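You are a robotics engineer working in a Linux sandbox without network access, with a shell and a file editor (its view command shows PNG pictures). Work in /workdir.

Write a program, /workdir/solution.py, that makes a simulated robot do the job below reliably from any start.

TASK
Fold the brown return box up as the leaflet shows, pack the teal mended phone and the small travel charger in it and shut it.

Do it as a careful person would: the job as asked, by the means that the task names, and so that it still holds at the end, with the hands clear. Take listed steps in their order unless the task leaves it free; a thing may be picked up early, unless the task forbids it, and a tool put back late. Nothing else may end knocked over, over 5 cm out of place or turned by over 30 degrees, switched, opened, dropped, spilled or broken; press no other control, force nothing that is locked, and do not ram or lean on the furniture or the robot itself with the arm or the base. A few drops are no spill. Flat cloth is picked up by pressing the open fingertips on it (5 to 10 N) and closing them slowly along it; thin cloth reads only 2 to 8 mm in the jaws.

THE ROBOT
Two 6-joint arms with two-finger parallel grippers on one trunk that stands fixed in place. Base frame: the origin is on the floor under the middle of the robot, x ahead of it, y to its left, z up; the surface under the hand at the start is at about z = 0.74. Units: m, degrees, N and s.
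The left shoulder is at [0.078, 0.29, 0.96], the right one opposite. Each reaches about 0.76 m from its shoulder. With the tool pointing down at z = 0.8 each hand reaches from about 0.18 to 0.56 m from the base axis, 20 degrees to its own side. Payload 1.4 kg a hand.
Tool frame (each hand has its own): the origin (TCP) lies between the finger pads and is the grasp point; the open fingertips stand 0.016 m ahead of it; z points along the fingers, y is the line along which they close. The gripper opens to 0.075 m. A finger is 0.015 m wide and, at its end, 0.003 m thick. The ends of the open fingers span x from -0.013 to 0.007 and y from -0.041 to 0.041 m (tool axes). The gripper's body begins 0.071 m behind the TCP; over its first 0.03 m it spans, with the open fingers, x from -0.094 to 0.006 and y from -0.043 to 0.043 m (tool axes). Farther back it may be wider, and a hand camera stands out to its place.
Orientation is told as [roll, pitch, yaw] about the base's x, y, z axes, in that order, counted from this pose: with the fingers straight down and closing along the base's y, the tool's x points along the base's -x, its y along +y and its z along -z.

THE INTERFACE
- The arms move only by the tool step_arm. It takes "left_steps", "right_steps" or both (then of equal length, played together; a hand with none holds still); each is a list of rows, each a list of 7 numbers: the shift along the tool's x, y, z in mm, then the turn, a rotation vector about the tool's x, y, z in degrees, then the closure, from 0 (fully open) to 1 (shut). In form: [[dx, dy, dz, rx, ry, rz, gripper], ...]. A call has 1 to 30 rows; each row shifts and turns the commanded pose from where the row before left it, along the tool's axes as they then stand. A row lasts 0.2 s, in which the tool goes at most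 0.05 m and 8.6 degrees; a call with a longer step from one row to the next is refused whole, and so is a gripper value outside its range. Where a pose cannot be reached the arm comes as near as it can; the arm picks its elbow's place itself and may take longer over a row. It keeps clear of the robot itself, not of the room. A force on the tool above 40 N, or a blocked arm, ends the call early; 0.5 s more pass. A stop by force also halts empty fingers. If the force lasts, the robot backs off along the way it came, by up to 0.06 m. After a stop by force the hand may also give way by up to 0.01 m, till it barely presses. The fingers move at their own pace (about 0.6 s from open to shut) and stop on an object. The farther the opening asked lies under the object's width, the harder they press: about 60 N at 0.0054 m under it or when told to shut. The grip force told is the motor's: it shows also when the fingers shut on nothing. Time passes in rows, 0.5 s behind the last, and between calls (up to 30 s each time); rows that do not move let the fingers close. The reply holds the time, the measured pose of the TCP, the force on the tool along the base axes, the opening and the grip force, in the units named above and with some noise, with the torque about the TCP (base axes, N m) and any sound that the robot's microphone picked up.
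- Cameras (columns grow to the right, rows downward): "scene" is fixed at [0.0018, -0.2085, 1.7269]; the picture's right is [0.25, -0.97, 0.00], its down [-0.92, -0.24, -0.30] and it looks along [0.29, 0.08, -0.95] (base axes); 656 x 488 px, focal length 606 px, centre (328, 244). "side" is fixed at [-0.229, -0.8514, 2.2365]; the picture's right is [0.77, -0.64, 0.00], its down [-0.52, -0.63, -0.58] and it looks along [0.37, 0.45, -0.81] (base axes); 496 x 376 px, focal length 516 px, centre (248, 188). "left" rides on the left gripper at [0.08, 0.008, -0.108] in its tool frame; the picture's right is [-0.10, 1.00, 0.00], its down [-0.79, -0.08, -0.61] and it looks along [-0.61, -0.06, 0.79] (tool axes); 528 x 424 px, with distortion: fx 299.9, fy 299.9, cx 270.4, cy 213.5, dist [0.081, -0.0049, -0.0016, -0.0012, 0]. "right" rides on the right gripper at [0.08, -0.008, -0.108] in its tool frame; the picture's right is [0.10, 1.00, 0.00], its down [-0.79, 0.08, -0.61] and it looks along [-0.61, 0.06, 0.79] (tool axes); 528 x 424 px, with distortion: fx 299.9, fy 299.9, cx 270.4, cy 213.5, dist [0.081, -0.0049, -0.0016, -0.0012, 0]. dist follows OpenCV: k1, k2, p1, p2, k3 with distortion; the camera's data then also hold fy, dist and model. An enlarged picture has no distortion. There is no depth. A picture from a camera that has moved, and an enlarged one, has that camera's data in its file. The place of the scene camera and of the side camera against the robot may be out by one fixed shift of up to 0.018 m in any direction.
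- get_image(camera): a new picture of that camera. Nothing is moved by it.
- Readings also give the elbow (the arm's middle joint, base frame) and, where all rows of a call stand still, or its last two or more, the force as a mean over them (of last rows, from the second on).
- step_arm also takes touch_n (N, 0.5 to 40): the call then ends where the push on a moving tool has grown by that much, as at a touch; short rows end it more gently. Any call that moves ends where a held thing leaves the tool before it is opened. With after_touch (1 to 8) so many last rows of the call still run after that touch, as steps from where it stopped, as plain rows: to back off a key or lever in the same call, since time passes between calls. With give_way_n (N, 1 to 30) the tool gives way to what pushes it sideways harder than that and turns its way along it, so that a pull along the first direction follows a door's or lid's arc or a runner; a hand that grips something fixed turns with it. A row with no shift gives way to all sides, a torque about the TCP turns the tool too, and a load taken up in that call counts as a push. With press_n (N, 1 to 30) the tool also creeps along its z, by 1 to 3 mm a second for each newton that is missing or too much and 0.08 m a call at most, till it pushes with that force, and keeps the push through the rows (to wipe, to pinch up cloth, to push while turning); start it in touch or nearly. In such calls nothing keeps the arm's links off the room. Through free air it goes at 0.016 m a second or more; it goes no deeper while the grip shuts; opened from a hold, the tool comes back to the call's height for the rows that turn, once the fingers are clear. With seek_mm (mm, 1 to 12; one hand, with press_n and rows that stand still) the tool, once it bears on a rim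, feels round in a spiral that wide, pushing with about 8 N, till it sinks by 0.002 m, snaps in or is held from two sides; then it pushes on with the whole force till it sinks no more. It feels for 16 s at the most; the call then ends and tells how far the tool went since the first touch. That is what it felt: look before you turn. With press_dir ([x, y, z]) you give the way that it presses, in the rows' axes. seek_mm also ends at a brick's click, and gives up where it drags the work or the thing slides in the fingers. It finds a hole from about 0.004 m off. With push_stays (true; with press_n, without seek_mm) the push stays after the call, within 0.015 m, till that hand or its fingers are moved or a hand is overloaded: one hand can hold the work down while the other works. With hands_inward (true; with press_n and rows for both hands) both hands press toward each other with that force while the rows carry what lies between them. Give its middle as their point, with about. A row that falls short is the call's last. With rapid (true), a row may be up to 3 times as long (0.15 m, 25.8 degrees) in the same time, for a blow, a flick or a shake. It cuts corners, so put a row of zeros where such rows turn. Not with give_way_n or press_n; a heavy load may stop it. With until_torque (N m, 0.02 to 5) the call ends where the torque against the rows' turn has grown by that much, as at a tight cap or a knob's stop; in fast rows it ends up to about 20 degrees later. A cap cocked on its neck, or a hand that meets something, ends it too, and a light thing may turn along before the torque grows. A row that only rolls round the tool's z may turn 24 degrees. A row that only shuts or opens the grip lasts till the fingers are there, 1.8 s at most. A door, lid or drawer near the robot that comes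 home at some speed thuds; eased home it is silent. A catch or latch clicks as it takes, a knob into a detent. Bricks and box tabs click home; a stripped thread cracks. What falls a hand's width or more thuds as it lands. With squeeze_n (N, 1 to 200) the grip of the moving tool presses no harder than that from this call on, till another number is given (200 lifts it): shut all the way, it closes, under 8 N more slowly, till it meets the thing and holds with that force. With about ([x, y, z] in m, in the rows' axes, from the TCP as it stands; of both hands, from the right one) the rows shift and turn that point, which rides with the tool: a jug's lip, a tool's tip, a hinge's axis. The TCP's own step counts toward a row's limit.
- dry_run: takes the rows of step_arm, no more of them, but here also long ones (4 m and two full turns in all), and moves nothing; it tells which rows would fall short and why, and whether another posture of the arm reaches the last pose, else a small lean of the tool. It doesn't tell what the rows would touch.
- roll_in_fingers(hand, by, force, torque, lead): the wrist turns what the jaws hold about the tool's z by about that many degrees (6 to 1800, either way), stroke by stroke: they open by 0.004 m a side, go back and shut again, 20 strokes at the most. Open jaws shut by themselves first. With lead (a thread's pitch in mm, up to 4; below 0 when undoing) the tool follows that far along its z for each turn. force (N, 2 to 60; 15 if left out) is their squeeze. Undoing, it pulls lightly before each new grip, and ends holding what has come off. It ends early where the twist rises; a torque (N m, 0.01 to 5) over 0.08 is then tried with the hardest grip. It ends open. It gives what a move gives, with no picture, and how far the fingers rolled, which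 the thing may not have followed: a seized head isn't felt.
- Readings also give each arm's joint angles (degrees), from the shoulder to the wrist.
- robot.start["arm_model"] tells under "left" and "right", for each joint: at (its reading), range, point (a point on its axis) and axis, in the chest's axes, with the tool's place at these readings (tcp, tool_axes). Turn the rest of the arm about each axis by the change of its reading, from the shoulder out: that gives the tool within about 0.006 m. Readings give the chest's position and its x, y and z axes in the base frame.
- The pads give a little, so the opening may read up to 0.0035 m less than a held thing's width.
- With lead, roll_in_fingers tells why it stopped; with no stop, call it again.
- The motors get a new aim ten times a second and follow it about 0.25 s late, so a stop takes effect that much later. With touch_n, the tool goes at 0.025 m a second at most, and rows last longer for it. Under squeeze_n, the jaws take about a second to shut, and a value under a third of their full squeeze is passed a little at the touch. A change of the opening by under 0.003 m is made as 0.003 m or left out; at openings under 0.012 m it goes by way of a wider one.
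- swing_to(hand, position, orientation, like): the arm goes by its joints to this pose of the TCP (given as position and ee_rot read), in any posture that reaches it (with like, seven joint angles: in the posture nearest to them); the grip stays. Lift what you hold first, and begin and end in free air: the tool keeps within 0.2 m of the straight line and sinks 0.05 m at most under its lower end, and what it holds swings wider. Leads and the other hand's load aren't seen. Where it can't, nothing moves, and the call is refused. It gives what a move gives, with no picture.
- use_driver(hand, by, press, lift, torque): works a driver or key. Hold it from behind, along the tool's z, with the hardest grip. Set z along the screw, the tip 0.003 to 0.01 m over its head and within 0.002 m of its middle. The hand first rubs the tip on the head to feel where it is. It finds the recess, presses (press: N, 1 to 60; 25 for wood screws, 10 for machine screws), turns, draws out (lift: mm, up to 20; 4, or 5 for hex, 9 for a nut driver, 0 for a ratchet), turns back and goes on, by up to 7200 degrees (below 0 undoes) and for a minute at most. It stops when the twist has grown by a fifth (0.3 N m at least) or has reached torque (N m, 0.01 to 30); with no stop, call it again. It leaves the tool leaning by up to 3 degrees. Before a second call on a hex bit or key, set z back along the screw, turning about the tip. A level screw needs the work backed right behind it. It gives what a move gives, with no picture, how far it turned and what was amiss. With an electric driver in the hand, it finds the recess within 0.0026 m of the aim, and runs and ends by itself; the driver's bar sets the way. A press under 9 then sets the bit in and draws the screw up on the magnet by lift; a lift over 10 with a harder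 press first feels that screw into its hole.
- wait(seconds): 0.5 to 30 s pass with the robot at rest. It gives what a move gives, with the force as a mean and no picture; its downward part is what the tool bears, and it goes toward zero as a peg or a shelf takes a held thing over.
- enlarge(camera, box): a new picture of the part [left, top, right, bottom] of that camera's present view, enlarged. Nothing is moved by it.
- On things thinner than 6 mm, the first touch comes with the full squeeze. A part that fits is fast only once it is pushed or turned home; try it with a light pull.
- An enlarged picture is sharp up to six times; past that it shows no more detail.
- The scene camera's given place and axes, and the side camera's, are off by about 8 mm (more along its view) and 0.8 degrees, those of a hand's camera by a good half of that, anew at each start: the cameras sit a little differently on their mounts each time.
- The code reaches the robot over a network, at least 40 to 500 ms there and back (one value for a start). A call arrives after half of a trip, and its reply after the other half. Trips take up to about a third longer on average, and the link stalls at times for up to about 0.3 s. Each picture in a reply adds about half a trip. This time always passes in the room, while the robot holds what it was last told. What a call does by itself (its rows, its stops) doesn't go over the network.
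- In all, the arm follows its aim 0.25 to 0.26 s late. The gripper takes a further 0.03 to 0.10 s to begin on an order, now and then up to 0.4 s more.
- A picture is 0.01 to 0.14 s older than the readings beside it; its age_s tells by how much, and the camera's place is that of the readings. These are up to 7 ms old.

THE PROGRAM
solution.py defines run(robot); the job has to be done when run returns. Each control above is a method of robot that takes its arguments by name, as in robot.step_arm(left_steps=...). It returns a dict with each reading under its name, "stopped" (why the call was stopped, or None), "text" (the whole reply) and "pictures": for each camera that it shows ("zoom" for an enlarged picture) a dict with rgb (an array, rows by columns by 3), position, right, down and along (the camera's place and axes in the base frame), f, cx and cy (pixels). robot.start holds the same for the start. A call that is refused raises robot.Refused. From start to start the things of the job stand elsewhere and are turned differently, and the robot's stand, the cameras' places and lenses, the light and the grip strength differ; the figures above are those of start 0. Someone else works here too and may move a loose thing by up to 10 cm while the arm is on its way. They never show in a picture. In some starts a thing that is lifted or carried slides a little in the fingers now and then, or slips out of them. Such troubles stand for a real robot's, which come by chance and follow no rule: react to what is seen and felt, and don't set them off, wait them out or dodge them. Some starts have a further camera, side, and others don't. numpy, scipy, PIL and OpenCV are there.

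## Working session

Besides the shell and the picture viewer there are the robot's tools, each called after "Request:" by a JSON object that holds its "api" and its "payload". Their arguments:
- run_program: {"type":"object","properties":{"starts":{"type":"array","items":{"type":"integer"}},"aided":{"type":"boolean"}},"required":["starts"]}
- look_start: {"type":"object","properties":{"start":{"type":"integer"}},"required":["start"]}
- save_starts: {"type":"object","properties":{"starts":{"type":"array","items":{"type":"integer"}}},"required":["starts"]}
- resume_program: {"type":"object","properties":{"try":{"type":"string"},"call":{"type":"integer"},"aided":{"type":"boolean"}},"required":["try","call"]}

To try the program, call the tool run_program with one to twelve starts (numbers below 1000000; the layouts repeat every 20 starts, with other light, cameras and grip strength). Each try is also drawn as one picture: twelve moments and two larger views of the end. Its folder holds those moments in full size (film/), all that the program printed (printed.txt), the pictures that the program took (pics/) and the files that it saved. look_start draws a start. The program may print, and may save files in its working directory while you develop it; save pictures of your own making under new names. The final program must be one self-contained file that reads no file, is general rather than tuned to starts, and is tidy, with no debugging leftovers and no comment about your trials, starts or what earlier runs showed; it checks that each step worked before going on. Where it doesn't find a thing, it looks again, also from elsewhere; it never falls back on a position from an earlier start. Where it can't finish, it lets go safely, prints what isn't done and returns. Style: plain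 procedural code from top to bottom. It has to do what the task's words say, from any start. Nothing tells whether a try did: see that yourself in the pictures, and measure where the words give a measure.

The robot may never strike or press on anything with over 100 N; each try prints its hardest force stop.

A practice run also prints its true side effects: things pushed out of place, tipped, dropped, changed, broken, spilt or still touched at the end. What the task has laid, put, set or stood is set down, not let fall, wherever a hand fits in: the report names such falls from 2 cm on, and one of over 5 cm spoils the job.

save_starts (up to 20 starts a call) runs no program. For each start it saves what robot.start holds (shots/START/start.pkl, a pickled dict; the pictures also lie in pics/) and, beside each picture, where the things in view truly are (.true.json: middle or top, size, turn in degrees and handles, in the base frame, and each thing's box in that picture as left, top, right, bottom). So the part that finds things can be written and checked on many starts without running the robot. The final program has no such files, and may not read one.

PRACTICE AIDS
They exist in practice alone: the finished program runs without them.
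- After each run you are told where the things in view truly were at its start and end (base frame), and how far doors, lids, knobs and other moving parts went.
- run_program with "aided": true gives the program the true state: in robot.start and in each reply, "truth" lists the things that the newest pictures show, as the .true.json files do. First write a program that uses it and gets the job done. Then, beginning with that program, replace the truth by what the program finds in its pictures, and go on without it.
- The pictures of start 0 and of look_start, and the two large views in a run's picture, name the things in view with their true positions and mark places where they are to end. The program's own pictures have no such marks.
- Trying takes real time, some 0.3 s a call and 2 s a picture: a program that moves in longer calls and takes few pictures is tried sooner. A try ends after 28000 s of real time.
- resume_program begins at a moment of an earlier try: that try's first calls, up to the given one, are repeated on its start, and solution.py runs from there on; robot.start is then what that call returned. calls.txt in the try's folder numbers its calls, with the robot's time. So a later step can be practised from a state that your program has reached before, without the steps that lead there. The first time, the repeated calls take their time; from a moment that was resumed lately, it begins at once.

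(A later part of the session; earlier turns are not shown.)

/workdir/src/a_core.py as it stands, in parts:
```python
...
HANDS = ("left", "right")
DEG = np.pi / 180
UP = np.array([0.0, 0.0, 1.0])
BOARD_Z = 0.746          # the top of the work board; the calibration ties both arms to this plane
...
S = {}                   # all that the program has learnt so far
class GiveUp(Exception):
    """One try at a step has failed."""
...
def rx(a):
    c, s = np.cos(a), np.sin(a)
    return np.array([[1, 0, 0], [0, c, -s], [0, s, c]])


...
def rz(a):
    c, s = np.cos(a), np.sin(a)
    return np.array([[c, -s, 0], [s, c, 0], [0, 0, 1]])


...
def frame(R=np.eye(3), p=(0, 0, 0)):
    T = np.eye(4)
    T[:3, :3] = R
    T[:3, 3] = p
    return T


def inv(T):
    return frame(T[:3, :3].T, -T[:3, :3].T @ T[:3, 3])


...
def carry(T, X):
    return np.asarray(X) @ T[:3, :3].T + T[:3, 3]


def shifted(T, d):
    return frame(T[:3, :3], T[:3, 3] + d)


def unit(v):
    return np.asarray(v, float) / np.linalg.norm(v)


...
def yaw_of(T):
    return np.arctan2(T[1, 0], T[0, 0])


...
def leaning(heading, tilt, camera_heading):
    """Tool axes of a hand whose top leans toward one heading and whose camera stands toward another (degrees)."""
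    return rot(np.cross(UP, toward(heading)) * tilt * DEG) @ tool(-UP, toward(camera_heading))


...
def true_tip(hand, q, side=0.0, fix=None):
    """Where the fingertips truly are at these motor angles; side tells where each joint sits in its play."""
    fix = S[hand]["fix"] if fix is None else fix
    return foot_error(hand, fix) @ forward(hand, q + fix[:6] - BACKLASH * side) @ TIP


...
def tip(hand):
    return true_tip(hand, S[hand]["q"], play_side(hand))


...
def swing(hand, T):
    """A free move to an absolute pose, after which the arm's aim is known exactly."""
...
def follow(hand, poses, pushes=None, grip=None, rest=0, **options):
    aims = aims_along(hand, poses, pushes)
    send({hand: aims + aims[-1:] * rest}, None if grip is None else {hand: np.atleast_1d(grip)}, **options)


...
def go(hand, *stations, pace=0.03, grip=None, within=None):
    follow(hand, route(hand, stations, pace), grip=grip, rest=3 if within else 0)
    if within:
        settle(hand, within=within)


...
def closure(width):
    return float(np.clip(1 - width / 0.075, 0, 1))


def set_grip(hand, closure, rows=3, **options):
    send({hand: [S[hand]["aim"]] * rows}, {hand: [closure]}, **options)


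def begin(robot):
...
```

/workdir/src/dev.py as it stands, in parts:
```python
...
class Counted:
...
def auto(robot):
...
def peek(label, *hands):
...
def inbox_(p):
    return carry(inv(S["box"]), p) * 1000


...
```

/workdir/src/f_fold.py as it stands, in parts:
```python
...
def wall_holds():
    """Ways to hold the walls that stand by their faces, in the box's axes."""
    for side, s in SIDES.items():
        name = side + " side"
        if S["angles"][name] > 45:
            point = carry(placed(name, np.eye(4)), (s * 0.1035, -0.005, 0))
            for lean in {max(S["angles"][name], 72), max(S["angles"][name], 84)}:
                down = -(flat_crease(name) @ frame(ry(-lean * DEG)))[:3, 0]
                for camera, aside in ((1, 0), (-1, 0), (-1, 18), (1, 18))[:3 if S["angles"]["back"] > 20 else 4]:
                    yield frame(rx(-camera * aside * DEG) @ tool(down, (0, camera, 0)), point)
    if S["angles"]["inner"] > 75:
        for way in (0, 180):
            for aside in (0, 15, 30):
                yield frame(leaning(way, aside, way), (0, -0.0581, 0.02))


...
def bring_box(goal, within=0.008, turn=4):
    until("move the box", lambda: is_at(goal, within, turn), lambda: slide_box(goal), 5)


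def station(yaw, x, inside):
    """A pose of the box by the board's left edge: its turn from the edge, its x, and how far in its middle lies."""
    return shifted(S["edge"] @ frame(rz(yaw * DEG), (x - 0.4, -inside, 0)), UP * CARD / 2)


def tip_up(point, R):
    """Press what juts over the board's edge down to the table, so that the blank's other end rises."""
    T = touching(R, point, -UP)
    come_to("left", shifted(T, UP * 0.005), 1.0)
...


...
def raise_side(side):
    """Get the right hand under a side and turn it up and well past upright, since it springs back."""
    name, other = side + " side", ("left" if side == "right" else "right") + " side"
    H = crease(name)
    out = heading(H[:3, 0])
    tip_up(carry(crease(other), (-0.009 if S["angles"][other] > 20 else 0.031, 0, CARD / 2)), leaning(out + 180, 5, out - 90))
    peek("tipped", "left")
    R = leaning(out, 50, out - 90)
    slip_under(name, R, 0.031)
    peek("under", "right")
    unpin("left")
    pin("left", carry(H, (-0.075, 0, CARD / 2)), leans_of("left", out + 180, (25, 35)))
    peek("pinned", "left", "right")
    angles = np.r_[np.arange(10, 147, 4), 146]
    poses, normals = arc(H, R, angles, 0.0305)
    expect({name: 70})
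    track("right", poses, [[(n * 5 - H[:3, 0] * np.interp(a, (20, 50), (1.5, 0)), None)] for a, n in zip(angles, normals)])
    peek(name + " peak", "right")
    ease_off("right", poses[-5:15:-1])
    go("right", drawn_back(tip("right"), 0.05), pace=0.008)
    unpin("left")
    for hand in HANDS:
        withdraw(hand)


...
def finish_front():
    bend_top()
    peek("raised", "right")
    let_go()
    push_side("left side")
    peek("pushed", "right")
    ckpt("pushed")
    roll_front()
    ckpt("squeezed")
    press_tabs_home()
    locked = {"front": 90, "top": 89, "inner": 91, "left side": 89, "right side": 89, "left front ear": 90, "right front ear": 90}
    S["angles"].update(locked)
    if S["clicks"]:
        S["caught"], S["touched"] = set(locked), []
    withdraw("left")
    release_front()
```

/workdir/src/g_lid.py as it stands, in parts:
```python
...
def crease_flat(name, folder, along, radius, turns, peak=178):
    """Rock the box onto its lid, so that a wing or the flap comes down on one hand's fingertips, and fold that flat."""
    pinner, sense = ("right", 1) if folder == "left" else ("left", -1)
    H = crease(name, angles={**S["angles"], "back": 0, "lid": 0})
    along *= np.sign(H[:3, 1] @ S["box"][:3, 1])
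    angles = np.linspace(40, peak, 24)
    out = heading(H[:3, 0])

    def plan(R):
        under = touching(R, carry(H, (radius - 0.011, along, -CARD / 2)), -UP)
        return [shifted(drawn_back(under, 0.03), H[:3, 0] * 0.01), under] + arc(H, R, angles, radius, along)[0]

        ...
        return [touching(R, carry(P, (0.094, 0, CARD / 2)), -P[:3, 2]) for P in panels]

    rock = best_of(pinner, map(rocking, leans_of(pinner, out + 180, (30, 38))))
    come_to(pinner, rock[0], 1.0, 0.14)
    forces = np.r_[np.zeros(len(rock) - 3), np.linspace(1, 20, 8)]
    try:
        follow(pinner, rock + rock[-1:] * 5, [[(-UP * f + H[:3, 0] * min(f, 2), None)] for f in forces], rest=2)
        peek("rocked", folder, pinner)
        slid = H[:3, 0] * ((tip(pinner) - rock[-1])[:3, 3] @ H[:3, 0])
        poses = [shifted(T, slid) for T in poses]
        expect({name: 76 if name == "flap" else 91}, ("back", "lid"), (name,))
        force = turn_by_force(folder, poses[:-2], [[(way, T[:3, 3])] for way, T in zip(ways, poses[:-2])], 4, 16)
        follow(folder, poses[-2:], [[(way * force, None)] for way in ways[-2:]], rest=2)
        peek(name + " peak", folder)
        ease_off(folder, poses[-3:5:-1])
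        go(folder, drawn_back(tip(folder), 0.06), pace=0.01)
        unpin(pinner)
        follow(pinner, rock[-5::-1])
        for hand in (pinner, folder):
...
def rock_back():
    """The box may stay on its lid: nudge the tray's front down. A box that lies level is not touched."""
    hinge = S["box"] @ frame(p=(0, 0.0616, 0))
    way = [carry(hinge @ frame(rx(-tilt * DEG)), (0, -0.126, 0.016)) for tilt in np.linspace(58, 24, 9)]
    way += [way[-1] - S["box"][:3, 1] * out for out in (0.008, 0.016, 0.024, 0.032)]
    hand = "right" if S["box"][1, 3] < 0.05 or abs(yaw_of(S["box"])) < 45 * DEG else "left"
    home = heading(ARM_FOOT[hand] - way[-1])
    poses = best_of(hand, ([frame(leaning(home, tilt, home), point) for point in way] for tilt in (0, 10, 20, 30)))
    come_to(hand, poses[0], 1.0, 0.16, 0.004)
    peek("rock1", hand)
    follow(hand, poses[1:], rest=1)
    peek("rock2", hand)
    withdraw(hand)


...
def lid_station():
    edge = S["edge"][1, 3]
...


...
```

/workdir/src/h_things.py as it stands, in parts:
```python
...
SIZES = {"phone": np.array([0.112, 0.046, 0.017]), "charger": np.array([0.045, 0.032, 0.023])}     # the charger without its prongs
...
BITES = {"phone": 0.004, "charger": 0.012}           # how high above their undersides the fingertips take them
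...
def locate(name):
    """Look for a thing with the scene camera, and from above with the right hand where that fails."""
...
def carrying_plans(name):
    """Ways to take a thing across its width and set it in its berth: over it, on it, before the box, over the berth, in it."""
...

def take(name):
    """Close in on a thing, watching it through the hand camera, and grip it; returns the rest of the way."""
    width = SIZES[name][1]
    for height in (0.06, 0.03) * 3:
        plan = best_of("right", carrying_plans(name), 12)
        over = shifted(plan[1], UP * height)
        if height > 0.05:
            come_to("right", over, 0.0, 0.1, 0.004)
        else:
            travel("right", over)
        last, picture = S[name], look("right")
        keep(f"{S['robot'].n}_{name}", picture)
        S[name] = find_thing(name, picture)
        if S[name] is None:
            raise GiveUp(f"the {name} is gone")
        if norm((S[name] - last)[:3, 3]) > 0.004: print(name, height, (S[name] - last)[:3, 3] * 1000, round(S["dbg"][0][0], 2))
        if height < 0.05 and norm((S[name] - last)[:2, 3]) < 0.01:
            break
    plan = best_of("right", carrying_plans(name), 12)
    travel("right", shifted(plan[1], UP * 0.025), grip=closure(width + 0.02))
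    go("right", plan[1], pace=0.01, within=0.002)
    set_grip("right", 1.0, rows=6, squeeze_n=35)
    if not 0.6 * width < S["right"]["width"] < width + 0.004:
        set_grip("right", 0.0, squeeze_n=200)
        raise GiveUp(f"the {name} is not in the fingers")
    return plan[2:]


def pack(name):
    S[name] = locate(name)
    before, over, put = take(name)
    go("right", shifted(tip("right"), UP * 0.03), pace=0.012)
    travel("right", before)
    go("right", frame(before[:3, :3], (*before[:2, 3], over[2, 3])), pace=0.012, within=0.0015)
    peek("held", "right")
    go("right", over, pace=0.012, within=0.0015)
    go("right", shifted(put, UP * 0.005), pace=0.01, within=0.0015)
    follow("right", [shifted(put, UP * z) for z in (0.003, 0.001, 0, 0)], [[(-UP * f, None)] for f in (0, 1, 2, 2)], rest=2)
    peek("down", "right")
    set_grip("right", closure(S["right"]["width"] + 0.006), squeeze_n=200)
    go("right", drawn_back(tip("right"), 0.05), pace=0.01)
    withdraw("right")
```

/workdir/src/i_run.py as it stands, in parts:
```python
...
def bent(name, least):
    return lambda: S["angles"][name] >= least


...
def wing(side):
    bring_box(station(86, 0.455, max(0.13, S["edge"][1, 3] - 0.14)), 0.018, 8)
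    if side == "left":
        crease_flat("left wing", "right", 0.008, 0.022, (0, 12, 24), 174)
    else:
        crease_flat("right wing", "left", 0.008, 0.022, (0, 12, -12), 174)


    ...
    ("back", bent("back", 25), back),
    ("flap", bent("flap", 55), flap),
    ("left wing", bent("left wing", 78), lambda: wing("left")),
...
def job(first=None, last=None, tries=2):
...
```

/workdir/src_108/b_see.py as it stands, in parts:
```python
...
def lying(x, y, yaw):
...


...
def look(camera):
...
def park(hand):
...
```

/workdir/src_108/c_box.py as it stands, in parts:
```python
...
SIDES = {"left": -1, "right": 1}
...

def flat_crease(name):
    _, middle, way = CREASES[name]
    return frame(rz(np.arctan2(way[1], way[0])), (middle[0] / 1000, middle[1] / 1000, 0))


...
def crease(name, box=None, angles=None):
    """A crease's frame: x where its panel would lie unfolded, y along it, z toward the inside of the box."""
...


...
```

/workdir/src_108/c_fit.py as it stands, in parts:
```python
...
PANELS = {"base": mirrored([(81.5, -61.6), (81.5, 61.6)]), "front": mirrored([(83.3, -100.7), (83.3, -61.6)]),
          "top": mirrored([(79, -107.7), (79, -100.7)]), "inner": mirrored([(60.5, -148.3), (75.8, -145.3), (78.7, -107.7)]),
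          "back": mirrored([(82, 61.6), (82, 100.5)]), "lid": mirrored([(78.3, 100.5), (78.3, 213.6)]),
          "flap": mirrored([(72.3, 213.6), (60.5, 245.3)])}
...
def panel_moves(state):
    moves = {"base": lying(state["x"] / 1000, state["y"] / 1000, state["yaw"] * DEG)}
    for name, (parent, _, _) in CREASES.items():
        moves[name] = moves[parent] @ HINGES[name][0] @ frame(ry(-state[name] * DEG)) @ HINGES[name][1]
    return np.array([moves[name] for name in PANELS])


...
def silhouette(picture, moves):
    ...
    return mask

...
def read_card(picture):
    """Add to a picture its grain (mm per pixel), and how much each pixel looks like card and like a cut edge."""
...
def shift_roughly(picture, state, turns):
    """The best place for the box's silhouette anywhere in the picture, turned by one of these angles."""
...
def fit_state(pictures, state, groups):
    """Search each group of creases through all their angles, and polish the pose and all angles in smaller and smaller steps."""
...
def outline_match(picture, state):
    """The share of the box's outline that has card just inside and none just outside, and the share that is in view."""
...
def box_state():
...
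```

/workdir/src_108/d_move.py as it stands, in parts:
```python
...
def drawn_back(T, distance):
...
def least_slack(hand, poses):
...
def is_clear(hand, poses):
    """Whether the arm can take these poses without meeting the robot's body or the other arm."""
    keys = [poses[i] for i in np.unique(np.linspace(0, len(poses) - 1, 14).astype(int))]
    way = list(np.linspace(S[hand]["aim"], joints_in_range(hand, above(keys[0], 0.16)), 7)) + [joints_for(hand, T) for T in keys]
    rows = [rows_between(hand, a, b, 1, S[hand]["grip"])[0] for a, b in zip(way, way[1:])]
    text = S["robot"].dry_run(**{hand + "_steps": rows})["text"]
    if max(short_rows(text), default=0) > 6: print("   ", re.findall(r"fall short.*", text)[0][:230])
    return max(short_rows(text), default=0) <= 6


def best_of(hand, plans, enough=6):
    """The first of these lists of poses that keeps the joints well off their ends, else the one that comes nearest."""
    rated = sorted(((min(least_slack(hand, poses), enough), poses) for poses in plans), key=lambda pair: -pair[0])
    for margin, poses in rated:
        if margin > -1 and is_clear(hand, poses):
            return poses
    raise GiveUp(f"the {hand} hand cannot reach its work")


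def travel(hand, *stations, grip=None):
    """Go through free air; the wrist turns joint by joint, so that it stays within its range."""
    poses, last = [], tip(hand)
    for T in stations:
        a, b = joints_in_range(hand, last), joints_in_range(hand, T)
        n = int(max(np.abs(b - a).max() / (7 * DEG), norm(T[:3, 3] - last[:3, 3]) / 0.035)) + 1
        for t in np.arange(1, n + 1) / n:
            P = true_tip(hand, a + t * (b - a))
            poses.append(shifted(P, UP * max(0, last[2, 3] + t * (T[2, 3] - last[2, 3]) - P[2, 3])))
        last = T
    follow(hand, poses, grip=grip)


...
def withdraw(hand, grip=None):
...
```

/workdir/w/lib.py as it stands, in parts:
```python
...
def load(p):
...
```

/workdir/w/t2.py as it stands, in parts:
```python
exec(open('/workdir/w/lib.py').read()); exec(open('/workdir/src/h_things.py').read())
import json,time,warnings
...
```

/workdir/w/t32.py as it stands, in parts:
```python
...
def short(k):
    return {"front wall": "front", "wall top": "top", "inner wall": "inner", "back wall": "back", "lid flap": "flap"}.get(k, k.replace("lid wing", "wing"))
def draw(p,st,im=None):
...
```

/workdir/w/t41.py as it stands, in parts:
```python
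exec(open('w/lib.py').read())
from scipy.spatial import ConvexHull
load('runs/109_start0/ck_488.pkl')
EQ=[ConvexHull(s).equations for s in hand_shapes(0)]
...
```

```bash
cd /workdir; python3 - <<'E'
p='src/i_run.py'; s=open(p).read()
s=s.replace("""    bring_box(station(86, 0.455, max(0.13, S["edge"][1, 3] - 0.14)), 0.018, 8)
    if side == "left":
        crease_flat("left wing", "right", 0.008, 0.022, (0, 12, 24), 174)
    else:
        crease_flat("right wing", "left", 0.008, 0.022, (0, 12, -12), 174)
""","""    bring_box(lying(0.46, min(S["edge"][1, 3] - 0.13, 0.14), 90 * DEG), 0.014, 5)
    crease_flat(side + " wing", other(side), 0.006, 0.022, (0, -4 * SIDES[side]), 174)
""")
s=s.replace('bent("flap", 55)','bent("flap", 48)')
open(p,'w').write(s)
p='src/f_fold.py'; s=open(p).read()
s=s.replace("""((1, 0), (-1, 0), (-1, 18), (1, 18))[:3 if S["angles"]["back"] > 20 else 4]:""","""((1, 0), (-1, 0), (-1, 18), (1, 10 if S["angles"]["back"] > 20 else 18)):""")
s=s.replace("""    name, other = side + " side", ("left" if side == "right" else "right") + " side"
""","""    name, far = side + " side", other(side) + " side"
""").replace("""tip_up(carry(crease(other), (-0.009 if S["angles"][other] > 20""","""tip_up(carry(crease(far), (-0.009 if S["angles"][far] > 20""")
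open(p,'w').write(s)
p='src/g_lid.py'; s=open(p).read()
s=s.replace("""    pinner, sense = ("right", 1) if folder == "left" else ("left", -1)
""","""    pinner, sense = other(folder), -SIDES[folder]
""")
open(p,'w').write(s)
p='src/c_box.py'; s=open(p).read()
s=s.replace("""def flat_crease(name):""","""def other(side):
    return "left" if side == "right" else "right"


def flat_crease(name):""")
open(p,'w').write(s)
E
grep -n "others" src/a_core.py | head -3
cat > src/x.py <<'E'


def run(robot):
    at = auto(robot)
    S["peeks"] = ["blocked", "peak", "rocked"]
    S["mute"] = ["ear", "side", "front", "top", "inner"]
    job("left wing")
E
./mk.sh
```

```text
274:            others = {hand: [S[hand]["aim"]] * 3 for hand in HANDS if hand not in aims and S[hand]["load"].any()}
281:            if others:
282:                send(others)
```

Request:
{"api": "resume_program", "payload": {"try": "109_start0", "call": 488, "aided": true}}

```text
start 0: the program ran to its end; ended at 1275 s after 252 calls; force stops 0; side effects: none; picture: runs/113_start0/film.png
truly, at the start (base frame, m): brown return box middle [0.461, 0.104, 0.747], turned 41.0 degrees; teal mended phone middle [0.468, -0.189, 0.754], turned 89.0 degrees; brown return box inside top [0.46, 0.105, 0.749], turned 41.0 degrees; small travel charger middle [0.251, -0.179, 0.757], turned -36.0 degrees; brown return box left lid wing middle [0.287, 0.165, 0.747], turned to 0.0 degrees (shut 90.0, open 0.0); brown return box left back ear middle [0.332, 0.099, 0.747], turned to 0.0 degrees (shut 90.0, open 0.0); brown return box lid middle [0.358, 0.223, 0.747], turned to -0.0 degrees (shut 90.0, open 0.0); brown return box back wall middle [0.408, 0.165, 0.747], turned to -0.0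 degrees (shut 90.0, open 0.0); brown return box lid flap middle [0.311, 0.277, 0.747], turned to -0.0 degrees (shut 90.0, open 0.0); brown return box left side middle [0.384, 0.037, 0.747], turned to -0.0 degrees (shut 90.0, open 0.0); brown return box right lid wing middle [0.425, 0.284, 0.747], turned to 0.0 degrees (shut 90.0, open 0.0); brown return box right back ear middle [0.484, 0.23, 0.747], turned to 0.0 degrees (shut 90.0, open 0.0); brown return box left front ear middle [0.438, -0.025, 0.747], turned to -0.0 degrees (shut 90.0, open 0.0); brown return box right side middle [0.537, 0.17, 0.747], turned to 0.0 degrees (shut 90.0, open 0.0); brown return box front wall middle [0.514, 0.042, 0.747], turned to -0.0 degrees (shut 90.0, open 0.0); brown return box wall top middle [0.529, 0.025, 0.747], turned to 0.0 degrees (shut 90.0, open 0.0)
truly, at the end (base frame, m): brown return box middle [0.352, 0.111, 0.747], turned -7.0 degrees; teal mended phone middle [0.353, 0.133, 0.757], turned -8.0 degrees; brown return box inside top [0.352, 0.113, 0.749], turned -7.0 degrees; small travel charger middle [0.251, -0.179, 0.757], turned -36.0 degrees; brown return box lid flap middle [0.373, 0.281, 0.856], turned to 82.2 degrees (shut 90.0, open 0.0); brown return box left lid wing middle [0.293, 0.249, 0.818], turned to 97.5 degrees (shut 90.0, open 0.0); brown return box lid middle [0.368, 0.247, 0.806], turned to 7.5 degrees (shut 90.0, open 0.0); brown return box right lid wing middle [0.444, 0.23, 0.818], turned to 88.8 degrees (shut 90.0, open 0.0); brown return box left back ear middle [0.299, 0.174, 0.767], turned to 93.8 degrees (shut 90.0, open 0.0); brown return box back wall middle [0.361, 0.188, 0.758], turned to 33.3 degrees (shut 90.0, open 0.0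); brown return box left side middle [0.27, 0.121, 0.767], turned to 88.3 degrees (shut 90.0, open 0.0); brown return box right back ear middle [0.418, 0.161, 0.767], turned to 91.9 degrees (shut 90.0, open 0.0); leaflet middle [0.617, -0.301, 0.879], turned -93.0 degrees
truly, parts that move: brown return box left lid wing turns from 90 (shut) to 0 (open) degrees: 0 at the start, 0 to 172 on the way, 97.5 at the end; brown return box left back ear turns from 90 (shut) to 0 (open) degrees: 0 at the start, 0 to 93.9 on the way, 93.8 at the end; brown return box lid turns from 90 (shut) to 0 (open) degrees: -0 at the start, -0 to 8 on the way, 7.5 at the end; brown return box back wall turns from 90 (shut) to 0 (open) degrees: -0 at the start, -0 to 34.7 on the way, 33.3 at the end; brown return box lid flap turns from 90 (shut) to 0 (open) degrees: -0 at the start, -0 to 82.3 on the way, 82.2 at the end; brown return box left side turns from 90 (shut) to 0 (open) degrees: -0 at the start, -0 to 88.4 on the way, 88.3 at the end; brown return box right lid wing turns from 90 (shut) to 0 (open) degrees: 0 at the start, 0 to 155.4 on the way, 88.8 at the end; brown return box right back ear turns from 90 (shut) to 0 (open) degrees: 0 at the start, 0 to 91.9 on the way, 91.9 at the end
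505 move t 454,67,90 flap 70(82!)
rocked r[-90 166  -1] w0 Fz-0 l[  0 159  -3] w0 Fz20 box+14+7+2t41 | bk 33, Lwing 40, lid 8, flap 82 
left wing peak r[-72 170  -1] w0 Fz11 box+16+7+2t41 | bk 33, Lwing 75, lid 8, flap 82 
558 left w 462,83,93 lid 0(8!) flap 70(82!) Lwing 55
575 move t 454,66,90 lid 0(8!) flap 70(82!)
rocked r[-88 165   0] w0 Fz1 l[  2 164  -3] w0 Fz23 box+3+16+0t41 | bk 33, Lwing 55, lid 7, flap 82 
left wing peak r[-52 162   4] w0 Fz7 box+3+16+0t41 | bk 33, Lwing 172, lid 7, flap 82 
622 left w 454,68,91 flap 68(82!) Lwing 94
rocked l[ 92 158   1] w0 Fz1 r[  1 153  -4] w0 Fz22 box-10+7-1t41 | bk 34, Lwing 98, lid 7, flap 82, Rwing 41 
right wing peak l[ 54 171   9] w0 Fz7 box-9+7-1t41 | bk 34, Lwing 98, lid 7, flap 82, Rwing 155 
677 right  464,58,90 flap 68(82!) Rwing 91(89)
695 move t 344,114,-6 bk 42(33!) flap 78(82)
732 phone 344,114,-6 bk 42(33!) flap 78(82)
    fall short: row 8, 9 (row 8: the arm would meet the robot's body; short by 0.035 m and 0.0 degrees; another posture of the arm reaches the last pose)
    fall short: row 8, 9 (row 8: the arm would meet the robot's body; short by 0.012 m and 0.0 degrees; another posture of the arm reaches the last pose)
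Could not charger this time: the right hand cannot reach its work
736 charge 344,113,-6 bk 42(33!)
    fall short: row 8, 9 (row 8: the arm would meet the robot's body; short by 0.035 m and 0.0 degrees; another posture of the arm reaches the last pose)
    fall short: row 8, 9 (row 8: the arm would meet the robot's body; short by 0.012 m and 0.0 degrees; another posture of the arm reaches the last pose)
Could not charger this time: the right hand cannot reach its work
740 charge 344,113,-6 bk 42(33!)
NOT DONE: could not charger
```

```bash
cd /workdir; python3 - <<'E'
p='src/c_fit.py'; s=open(p).read()
s=s.replace("""    return np.array([moves[name] for name in PANELS])
""","""    rocked = moves["base"] @ inv(moves["lid"]) if state.get("on its lid") else np.eye(4)
    return rocked @ np.array([moves[name] for name in PANELS])
""")
open(p,'w').write(s)
E
ls runs/*/p_*rocked.pkl | wc -l; cat w/t32.py
cat > w/t42.py <<'E'
exec(open('w/lib.py').read())
import glob,time
def short(k):
    return {"front wall": "front", "wall top": "top", "inner wall": "inner", "back wall": "back", "lid flap": "flap"}.get(k, k.replace("lid wing", "wing"))
load('runs/109_start0/ck_488.pkl')
ims=[]
for f in sorted(glob.glob('runs/*/p_*rocked.pkl')):
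    p,t,g=pickle.load(open(f,'rb'))
    if 'box' not in t or 'gauge' not in g: continue
    S.update(g)
    now={short(k):v['now'] for k,v in t.items() if 'now' in v}
    L=inv(S['box'])@true_tip(p['hand'],p['q'])
    X=carry(inv(S['box']),p['pose'][:3,3])
    name='flap' if abs(X[0])<0.1 and abs(yaw_of(S['box']))<0.8 else 'left wing' if p['hand']=='right' else 'right wing'
    S['caught']={"front","top","inner","left side","right side","left front ear","right front ear","left back ear","right back ear","back","lid"}
    t0=time.time()
    pic=read_card(p)
    st={**box_state(),"on its lid":True,name:max(40,S['angles'][name])}
    st=fit_state([pic],shift_roughly(pic,st,(0,)) if len(sys.argv)>1 else st,[(name,)])
    D=inv(S['box'])@lying(st['x']/1000,st['y']/1000,st['yaw']*DEG)
    Dt = inv(S["box"]) @ S["gauge"] @ lying(*t["box"]["centre"][:2], t["box"]["yaw"] * DEG)
    c=carry(D,(0,.16,0))*1000-(0,160,0); ct=carry(Dt,(0,.16,0))*1000-(0,176,0)
    print(f[5:],name,'fit',c[:2],round(yaw_of(D)/DEG,1),'true',ct[:2],round(yaw_of(Dt)/DEG,1),'t',t['box']['tilt'],round(st[name]),now.get(name),'m',np.round(outline_match(pic,st),2).tolist(),round(time.time()-t0,1))
    im=np.uint8(255*(p['rgb'][...,::-1]/255)**0.6).copy()
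    m=silhouette(pic,panel_moves(st))
    cv2.drawContours(im,cv2.findContours(m,cv2.RETR_LIST,cv2.CHAIN_APPROX_NONE)[0],-1,(0,255,0),1)
    im[pic['hidden']]//=2
    ims.append(cv2.resize(im,(396,318)))
ims=ims[-16:]
while len(ims)%4: ims.append(0*ims[0])
cv2.imwrite('w/m.png',np.vstack([np.hstack(ims[i:i+4]) for i in range(0,len(ims),4)]))
E
python3 w/t42.py
```

```text
30
exec(open('/workdir/w/off.py').read())
sys.path.insert(0,'/workdir/w'); from mont import mont
import time
def short(k):
    return {"front wall": "front", "wall top": "top", "inner wall": "inner", "back wall": "back", "lid flap": "flap"}.get(k, k.replace("lid wing", "wing"))
def draw(p,st,im=None):
    im=p['rgb'][...,::-1].copy() if im is None else im
    m=panel_moves(st); k=2
    im=cv2.resize(im,None,fx=k,fy=k,interpolation=cv2.INTER_CUBIC)
    cs,_=cv2.findContours(silhouette(p,m),cv2.RETR_EXTERNAL,cv2.CHAIN_APPROX_NONE)
    cv2.polylines(im,[c*k for c in cs],True,(0,255,0),1)
    for s_,f in zip(*ribbons(p,m)):
        if f>0: cv2.circle(im,tuple(np.int32(s_*k+k/2)),1,(0,0,255),-1)
    c=project(p,slab_corners(m)).reshape(-1,2)*k; a=np.maximum(c.min(0)-25,0).astype(int); b=(c.max(0)+25).astype(int)
    return im[a[1]:b[1],a[0]:b[0]]
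if __name__=='__main__':
  ims=[]
  for f in sys.argv[1:]:
    p,t,s=pickle.load(open(f'/workdir/runs/{f}.pkl','rb')); S.update(s)
    t0=time.time(); read_card(p); st=box_state(); true=dict(st)
    st=shift_roughly(p,{**st,'x':st['x']+12,'y':st['y']-9,'yaw':st['yaw']+5},range(-15,16,3))
    groups=[(n,) for n in CREASES if true[n]>20 and n not in('front','top','inner')]
    st=fit_state([p],st,groups)
    print(f,f'{time.time()-t0:.1f}s',np.array(outline_match(p,st))*100,np.array([st[k]-true[k] for k in ('x','y','yaw')]),{k.replace('left ','L').replace('right ','R'):(round(st[k]),round(true[k])) for k in CREASES if abs(st[k]-true[k])>3 and k in map(short,t)})
    ims+=[draw(p,st),draw(p,st,np.repeat(np.uint8(np.clip(p['flutes'],0,1)*200+(p['card']>0)*50)[...,None],3,2))]
  mont(ims,'/workdir/w/m.png',4,380,1.0)
058_start6/p_501_rocked.pkl flap fit [-7.5 23.1] 1.4 true [2.4 1. ] -1.0 t 43 38 1.4 m [0.25, 0.7] 0.1
059_start6/p_503_rocked.pkl flap fit [-2.2 14.7] -0.6 true [ 5.9 -2.1] -3.0 t 42 30 1.4 m [0.21, 0.71] 0.1
059_start6/p_548_rocked.pkl flap fit [-51.5  14.5] 13.0 true [ 5.9 -1.1] -3.0 t 42 40 11.5 m [0.42, 0.4] 0.1
064_start6/p_504_rocked.pkl flap fit [-11.5  20.6] -1.5 true [2.5 3. ] -1.0 t 44 40 12.3 m [0.68, 0.43] 0.1
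066_start6/p_561_rocked.pkl left wing fit [-7.4  0.8] 0.5 true [ 1.5 -0.9] -0.0 t 42 28 25.4 m [0.9, 0.42] 0.1
066_start6/p_601_rocked.pkl right wing fit [-37.3  -0.6] 2.2 true [1.5 1. ] -1.0 t 43 81 21.8 m [0.46, 0.42] 0.1
069_start6/p_504_rocked.pkl flap fit [-15.6  22.1] 0.5 true [2.4 2. ] -1.0 t 44 40 11.8 m [0.61, 0.42] 0.1
069_start6/p_569_rocked.pkl left wing fit [-6.7  0.3] 0.5 true [1.4 0.1] -0.0 t 43 21 20.2 m [0.9, 0.43] 0.1
069_start6/p_608_rocked.pkl right wing fit [-10.2 -17.4] 4.4 true [-10.3 -17.3] 3.0 t 43 84 0.7 m [0.6, 0.46] 0.1
070_start6/p_570_rocked.pkl left wing fit [-7.4  0.3] 0.5 true [1.4 0.1] -0.0 t 43 22 20.3 m [0.89, 0.43] 0.1
070_start6/p_616_rocked.pkl right wing fit [-21.6  -1.9] 2.4 true [-1.8 -0.1] -0.0 t 42 81 16.5 m [0.53, 0.45] 0.1
075_start6/p_504_rocked.pkl flap fit [-14.4  21.8] 0.3 true [-0.4  2. ] 0.0 t 44 40 11.8 m [0.62, 0.43] 0.1
075_start6/p_567_rocked.pkl left wing fit [-8.7  0.8] 1.5 true [-0.4  0.1] 1.0 t 43 24 23.7 m [0.9, 0.43] 0.1
075_start6/p_612_rocked.pkl right wing fit [-67.1 -10.6] 3.5 true [-2.3  2. ] -0.0 t 44 81 18.1 m [0.32, 0.41] 0.1
107_start1/p_512_rocked.pkl left wing fit [-11.2  -2.8] 0.5 true [ 6.  -1.4] 0.2 t 43 18 9.7 m [0.83, 0.33] 0.1
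108_start1/p_512_rocked.pkl left wing fit [-7.  -6.5] 0.2 true [-0.3 -5.6] 2.2 t 42 18 17.4 m [0.78, 0.33] 0.1
108_start1/p_576_rocked.pkl left wing fit [-5.5 -2.4] 0.2 true [-1.2 -2. ] 2.0 t 41 43 47.4 m [0.83, 0.32] 0.1
108_start1/p_626_rocked.pkl right wing fit [ 1.1 -4.1] -1.1 true [ 2.5 -3.3] -2.6 t 42 24 25.1 m [0.77, 0.36] 0.1
109_start0/p_438_rocked.pkl flap fit [-6.9  2.9] 1.9 true [2.  2.9] -0.4 t 43 40 31.8 m [0.92, 0.4] 0.1
109_start0/p_502_rocked.pkl left wing fit [12.6  3.7] -1.2 true [11.7  0.3] -2.3 t 41 34 37.6 m [0.89, 0.42] 0.1
109_start0/p_544_rocked.pkl left wing fit [22.1 -2.8] -2.0 true [21.2 -4. ] -4.4 t 40 41 43.6 m [0.83, 0.34] 0.1
109_start13/p_436_rocked.pkl flap fit [-4.9  4.1] 0.0 true [3.1 3.3] -0.3 t 45 40 26.7 m [0.71, 0.44] 0.1
109_start13/p_498_rocked.pkl left wing fit [ 0.1 -2.7] -0.0 true [-2.6  0.1] 1.9 t 44 38 39.4 m [0.81, 0.43] 0.1
109_start13/p_541_rocked.pkl right wing fit [-11.3 -10.4] -0.5 true [-9.4 -7.4] -1.4 t 43 39 40.5 m [0.73, 0.35] 0.1
110_start0/p_501_rocked.pkl left wing fit [12.8  0.7] -0.7 true [10.6  1.2] -2.3 t 42 36 38.4 m [0.8, 0.41] 0.1
111_start0/p_502_rocked.pkl left wing fit [12.3 -0.2] -0.9 true [10.6  1.2] -2.3 t 42 36 38.4 m [0.79, 0.41] 0.1
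112_start0/p_502_rocked.pkl left wing fit [12.3  1.8] -0.9 true [10.6  1.2] -2.3 t 42 34 37.9 m [0.79, 0.42] 0.1
113_start0/p_521_rocked.pkl left wing fit [ 4.6 -8. ] 0.5 true [ 7.7 -8.9] 2.4 t 41 38 40.3 m [0.85, 0.37] 0.1
113_start0/p_589_rocked.pkl left wing fit [0.7 2. ] -0.2 true [1.6 0.5] 0.4 t 41 52 54.9 m [0.97, 0.4] 0.1
113_start0/p_641_rocked.pkl right wing fit [-7.7 -8.9] -0.2 true [-5.9 -9.5] -1.4 t 41 39 40.8 m [1.0, 0.33] 0.1
```

View /workdir/w/m.png

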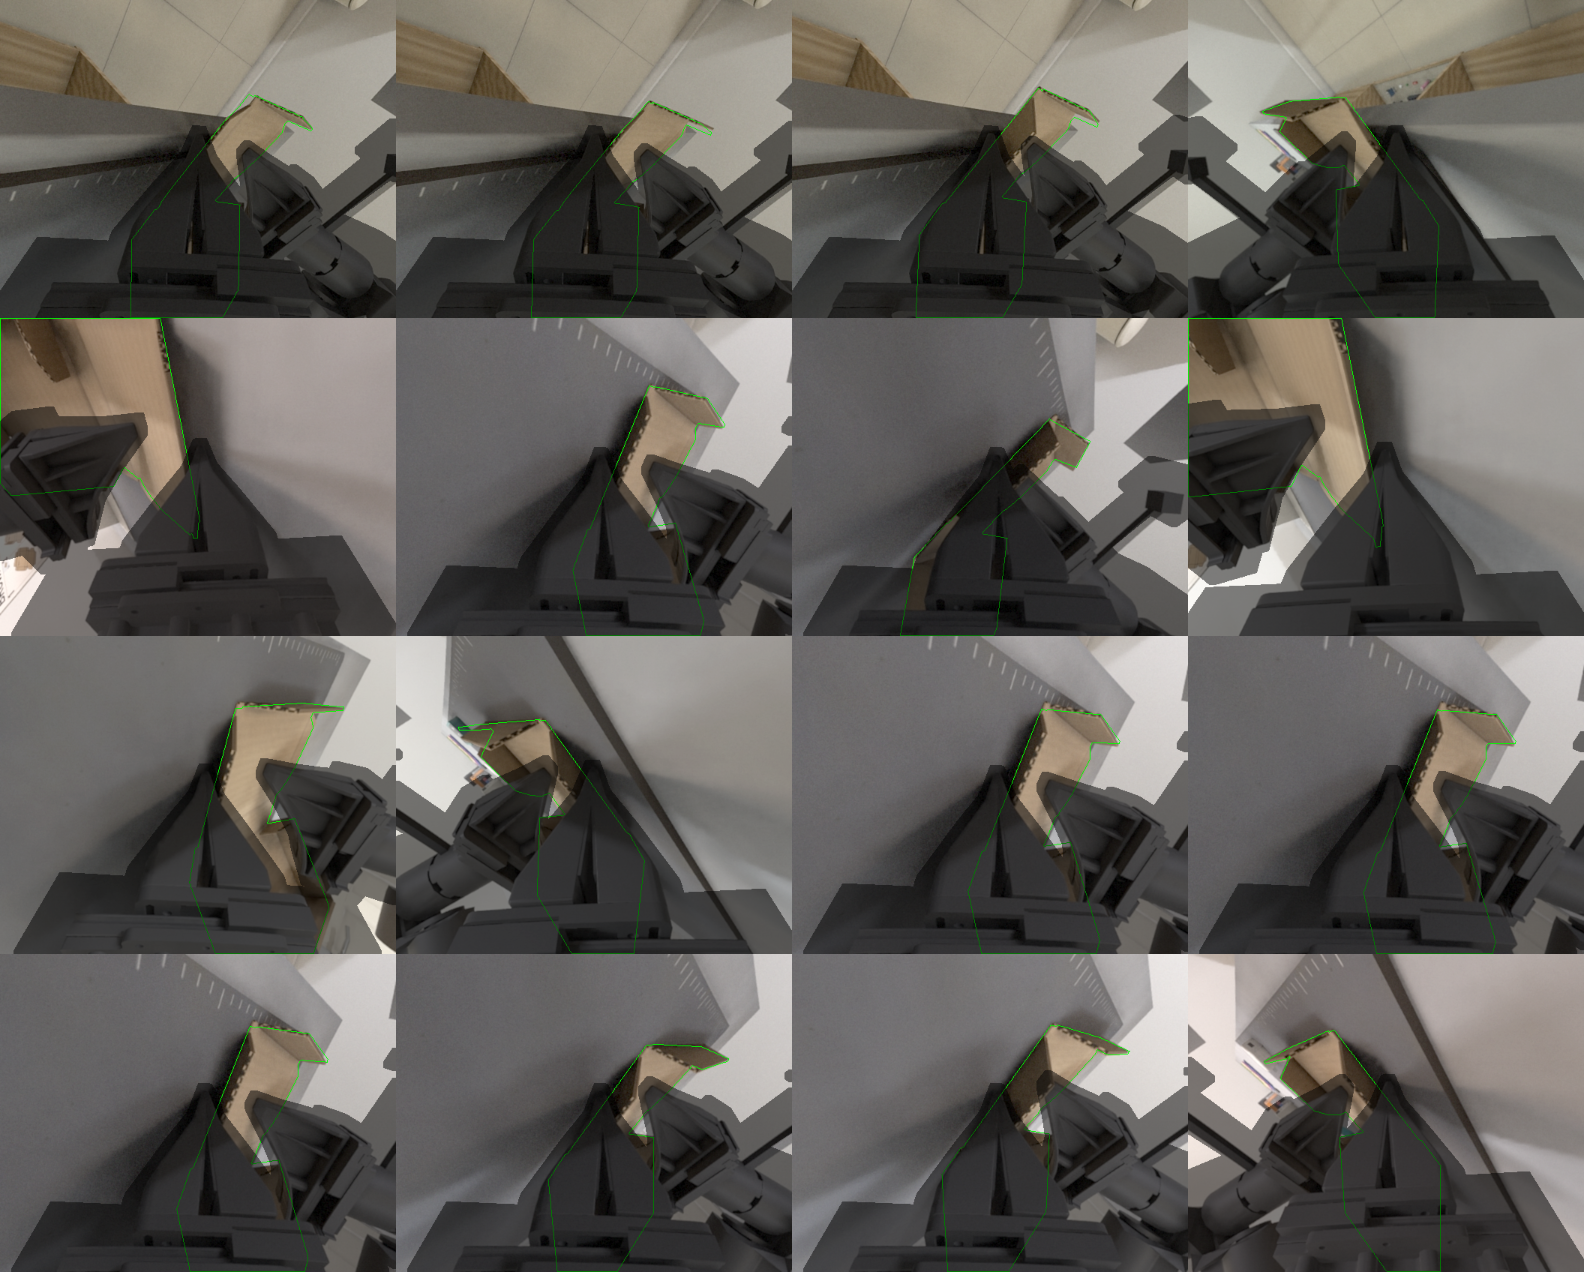

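```bash
cd /workdir; cat w/t33.py | head -30; python3 w/t33.py
```

```text
exec(open('/workdir/w/off.py').read())
import glob
for n in range(20):
    th={}
    for f in glob.glob(f'/workdir/shots/{n}/pics/*.true.json'):
        for t in json.load(open(f))['things']: th[t['name']]=t
    begin(Fake(n)); p=dict(Fake(n).start['pictures']['scene']); p['pose']=camera_frame(p); p['hidden']=robot_mask(p)
    b=th['brown return box']; S['box']=lying(*b['centre'][:2],b['yaw']*DEG); E=find_edge(p)
    out=f"{n:2d} edge {E[1,3]*1000:.0f} {yaw_of(E)/DEG:3.0f} box {b['centre'][0]*1000:.0f},{b['centre'][1]*1000:.0f},{b['yaw']:.0f}"
    for k in ('teal mended phone','small travel charger'):
        if k not in th: continue
        t=th[k]; X=carry(frame(rz(t['yaw']*DEG),t['centre']),corners((-500,500),(-500,500),(0,))*t['size'])
        out+=f" | {k[-5:]} x {X[:,0].min()*1000:.0f}-{X[:,0].max()*1000:.0f} ymax {X[:,1].max()*1000:.0f} in {-carry(inv(E),X)[:,1].max()*1000:.0f}"
    if 'leaflet' in th: out+=f" | leaf {th['leaflet']['centre']} {th['leaflet'].get('size')} {th['leaflet']['yaw']}"
    print(out)
 0 edge 184  -3 box 461,104,41 | phone x 444-492 ymax -133 in 311 | arger x 217-285 ymax -148 in 341
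 1 edge 246   0 box 468,180,-55 | phone x 412-532 ymax -187 in 433 | arger x 383-449 ymax -87 in 332
 2 edge 325  -0 box 510,247,135 | phone x 412-532 ymax -102 in 426 | arger x 376-446 ymax -18 in 343
 3 edge 244  -0 box 360,168,-36 | phone x 321-443 ymax -176 in 420 | arger x 409-453 ymax -88 in 331 | leaf [0.618, -0.245, 0.879] [0.42, 0.193, 0.265] -90.0
 4 edge 229  -1 box 497,166,90 | phone x 430-550 ymax -121 in 349 | arger x 269-325 ymax -79 in 309
 5 edge 356   2 box 481,249,134 | phone x 467-583 ymax 19 in 343 | arger x 285-325 ymax -61 in 414
 6 edge 217   3 box 405,143,-92 | phone x 446-522 ymax -121 in 342 | arger x 271-309 ymax -204 in 417
 7 edge 300  -2 box 507,180,7 | phone x 496-586 ymax -102 in 397 | arger x 380-442 ymax -48 in 348
 8 edge 211  -0 box 536,140,144 | phone x 577-629 ymax -166 in 377 | arger x 365-419 ymax -186 in 397
 9 edge 211  -1 box 395,147,-123 | phone x 425-485 ymax -212 in 422 | arger x 324-394 ymax -201 in 412
10 edge 352  -0 box 372,291,-90 | phone x 436-490 ymax -27 in 378 | arger x 328-374 ymax 26 in 326
11 edge 306  -2 box 503,169,-93 | phone x 465-555 ymax -98 in 399 | arger x 385-425 ymax -73 in 380
12 edge 345   1 box 494,263,-73 | phone x 399-501 ymax -4 in 349 | arger x 279-343 ymax -100 in 444
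13 edge 177   1 box 463,85,119 | phone x 212-258 ymax -186 in 358 | arger x 298-336 ymax -222 in 396 | leaf [0.619, -0.296, 0.879] [0.42, 0.193, 0.265] -89.0
14 edge 186   5 box 516,102,113 | phone x 439-531 ymax -232 in 424 | arger x 295-365 ymax -141 in 321
15 edge 167  -1 box 448,102,-93 | phone x 405-469 ymax -111 in 277 | arger x 321-391 ymax -170 in 338 | leaf [0.612, -0.294, 0.879] [0.42, 0.193, 0.265] -90.0
16 edge 155  -1 box 427,83,-48 | phone x 243-363 ymax -189 in 345 | arger x 279-343 ymax -306 in 463 | leaf [0.634, -0.353, 0.879] [0.42, 0.193, 0.265] -91.0
17 edge 234   0 box 465,187,-169 | phone x 460-578 ymax -122 in 357 | arger x 357-425 ymax -154 in 388
18 edge 165   6 box 426,84,-26 | phone x 402-522 ymax -274 in 438 | arger x 405-475 ymax -185 in 350
19 edge 323  -5 box 487,169,-20 | phone x 482-576 ymax -97 in 407 | arger x 458-528 ymax -22 in 338
```

```bash
cd /workdir; python3 - <<'E'
p='src/h_things.py'; s=open(p).read()
s=s.replace('''def take(name):
    """Close in on a thing, watching it through the hand camera, and grip it; returns the rest of the way."""
    width = SIZES[name][1]
    for height in (0.06, 0.03) * 3:
        plan = best_of("right", carrying_plans(name), 12)
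''','''def fetching_plans(name):
    """Askew holds on a thing that lies too near or too far: over it, on it, and drawn toward the middle of the arm's reach."""
    pull = unit(np.r_[(0.41, -0.2) - S[name][:2, 3], 0]) * 0.06
    for twist, roll, tilt, end in itertools.product((0, 18, -18), (0, 11, -11), (0, 15, -12, 30, -22, 42), (0, 180)):
        height = max(BITES[name], 0.002 + 0.033 * abs(np.sin(roll * DEG))) + 0.005 * abs(np.sin(tilt * DEG))
        hold = S[name] @ frame(rz((end + twist) * DEG) @ rx(roll * DEG) @ leaning(0, tilt, 0), (0, 0, height))
        yield [shifted(hold, UP * 0.06), hold, shifted(hold, pull)]


def take(name, plans):
    """Close in on a thing, watching it through the hand camera, and grip it; returns the rest of the way."""
    width = SIZES[name][1]
    for height in (0.06, 0.03) * 3:
        plan = best_of("right", plans(name), 8)
''')
s=s.replace('''    plan = best_of("right", carrying_plans(name), 12)
    travel(''','''    plan = best_of("right", plans(name), 8)
    travel(''')
s=s.replace('''< width + 0.004:''','''< width + (0.004 if plans is carrying_plans else 0.012):''')
s=s.replace('''def pack(name):
    S[name] = locate(name)
    before, over, put = take(name)
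''','''def set_down(T):
    follow("right", [shifted(T, UP * z) for z in (0.003, 0.001, 0, 0)], [[(-UP * f, None)] for f in (0, 1, 2, 2)], rest=2)
    peek("down", "right")
    set_grip("right", closure(S["right"]["width"] + 0.006), squeeze_n=200)
    go("right", drawn_back(tip("right"), 0.05), pace=0.01)
    withdraw("right")


def pack(name):
    S[name] = locate(name)
    for _ in range(3):
        if first_clear("right", carrying_plans(name), 8, 2) is None:
            end, = take(name, fetching_plans)
            go("right", shifted(tip("right"), UP * 0.005), shifted(end, UP * 0.005), pace=0.012)
            set_down(end)
            S[name] = locate(name)
        else:
            break
    before, over, put = take(name, carrying_plans)
''')
i=s.index('    follow("right", [shifted(put, UP * z) for z in (0.003'); s=s[:i]+'    set_down(put)\n'
open(p,'w').write(s)
p='src/d_move.py'; s=open(p).read()
old=s[s.index("def best_of"):s.index("def travel")]
s=s.replace(old,'''def first_clear(hand, plans, enough, least):
    """The first of these lists of poses that keeps the joints well off their ends, else the one that comes nearest."""
    rated = sorted(((min(least_slack(hand, poses), enough), poses) for poses in plans), key=lambda pair: -pair[0])
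    return next((poses for margin, poses in rated if margin > least and is_clear(hand, poses)), None)


def best_of(hand, plans, enough=6):
    poses = first_clear(hand, plans, enough, -1)
    if poses is None:
        raise GiveUp(f"the {hand} hand cannot reach its work")
    return poses


''')
open(p,'w').write(s)
p='src/g_lid.py'; s=open(p).read()
s=s.replace('''        slid = H[:3, 0] * ((tip(pinner) - rock[-1])[:3, 3] @ H[:3, 0])
        poses = [shifted(T, slid) for T in poses]
''','''        state = fit_state([read_card(look(folder))], {**box_state(), "on its lid": True, name: max(40, S["angles"][name])}, [(name,)])
        slid = carry(lying(state["x"] / 1000, state["y"] / 1000, state["yaw"] * DEG) @ inv(S["box"]), H[:3, 3]) - H[:3, 3]
        print("   slid", inbox_(slid + S["box"][:3, 3]), round(state[name]))
        poses = [shifted(T, np.clip(slid, -0.02, 0.02)) for T in poses]
''')
open(p,'w').write(s)
E
python3 - <<'E'
import json,glob
out=[]
edges=[184,246,325,244,229,356,217,300,211,211,352,306,345,177,186,167,155,234,165,323]
for n in range(20):
    th={}
    for f in glob.glob(f'/workdir/shots/{n}/pics/*.true.json'):
        for t in json.load(open(f))['things']: th[t['name']]=t
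    for k,nm in (('teal mended phone','phone'),('small travel charger','charger')):
        out.append((n,edges[n],nm,*th[k]['centre'][:2],th[k]['yaw']))
open('/workdir/src/x.py','w').write(f'''

def run(robot):
    begin(Counted(robot))
    for hand in HANDS:
        swing(hand, park(hand))
    cases = {out}
    cases += [(99, 250, "phone", x, y, yaw) for x, y in ((0.2, -0.2), (0.23, -0.1), (0.22, -0.35), (0.6, -0.05), (0.64, -0.25), (0.3, -0.45)) for yaw in (0, 45, 90, 135)]
    for n, edge, name, x, y, yaw in cases:
        S["edge"] = frame(p=(0.4, edge / 1000, BOARD_Z))
        S["box"] = lid_station()
        S[name] = frame(rz(yaw * DEG), (x, y, BOARD_Z))
        n0 = S["robot"].n
        plan = first_clear("right", carrying_plans(name), 8, 2)
        kind = "ok"
        if plan is None:
            plan, kind = first_clear("right", fetching_plans(name), 8, -1), "FETCH"
        if plan is None:
            print(n, name, x, y, yaw, "NONE", S["robot"].n - n0)
        else:
            print(n, name[:2], kind, (x, y, yaw) if kind != "ok" or n == 99 else "", round(least_slack("right", plan)), round(np.arccos(-plan[1][2, 2]) / DEG), S["robot"].n - n0, end="; ")
''')
E
sed -i 's/^    if max(short_rows(text), default=0) > 6: print/    if max(short_rows(text), default=0) > 6 and not S.get("quiet"): print/' src/d_move.py; sed -i 's/^    cases = /    S["quiet"] = True\n    cases = /' src/x.py; ./mk.sh
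```

```text
(no output)
```

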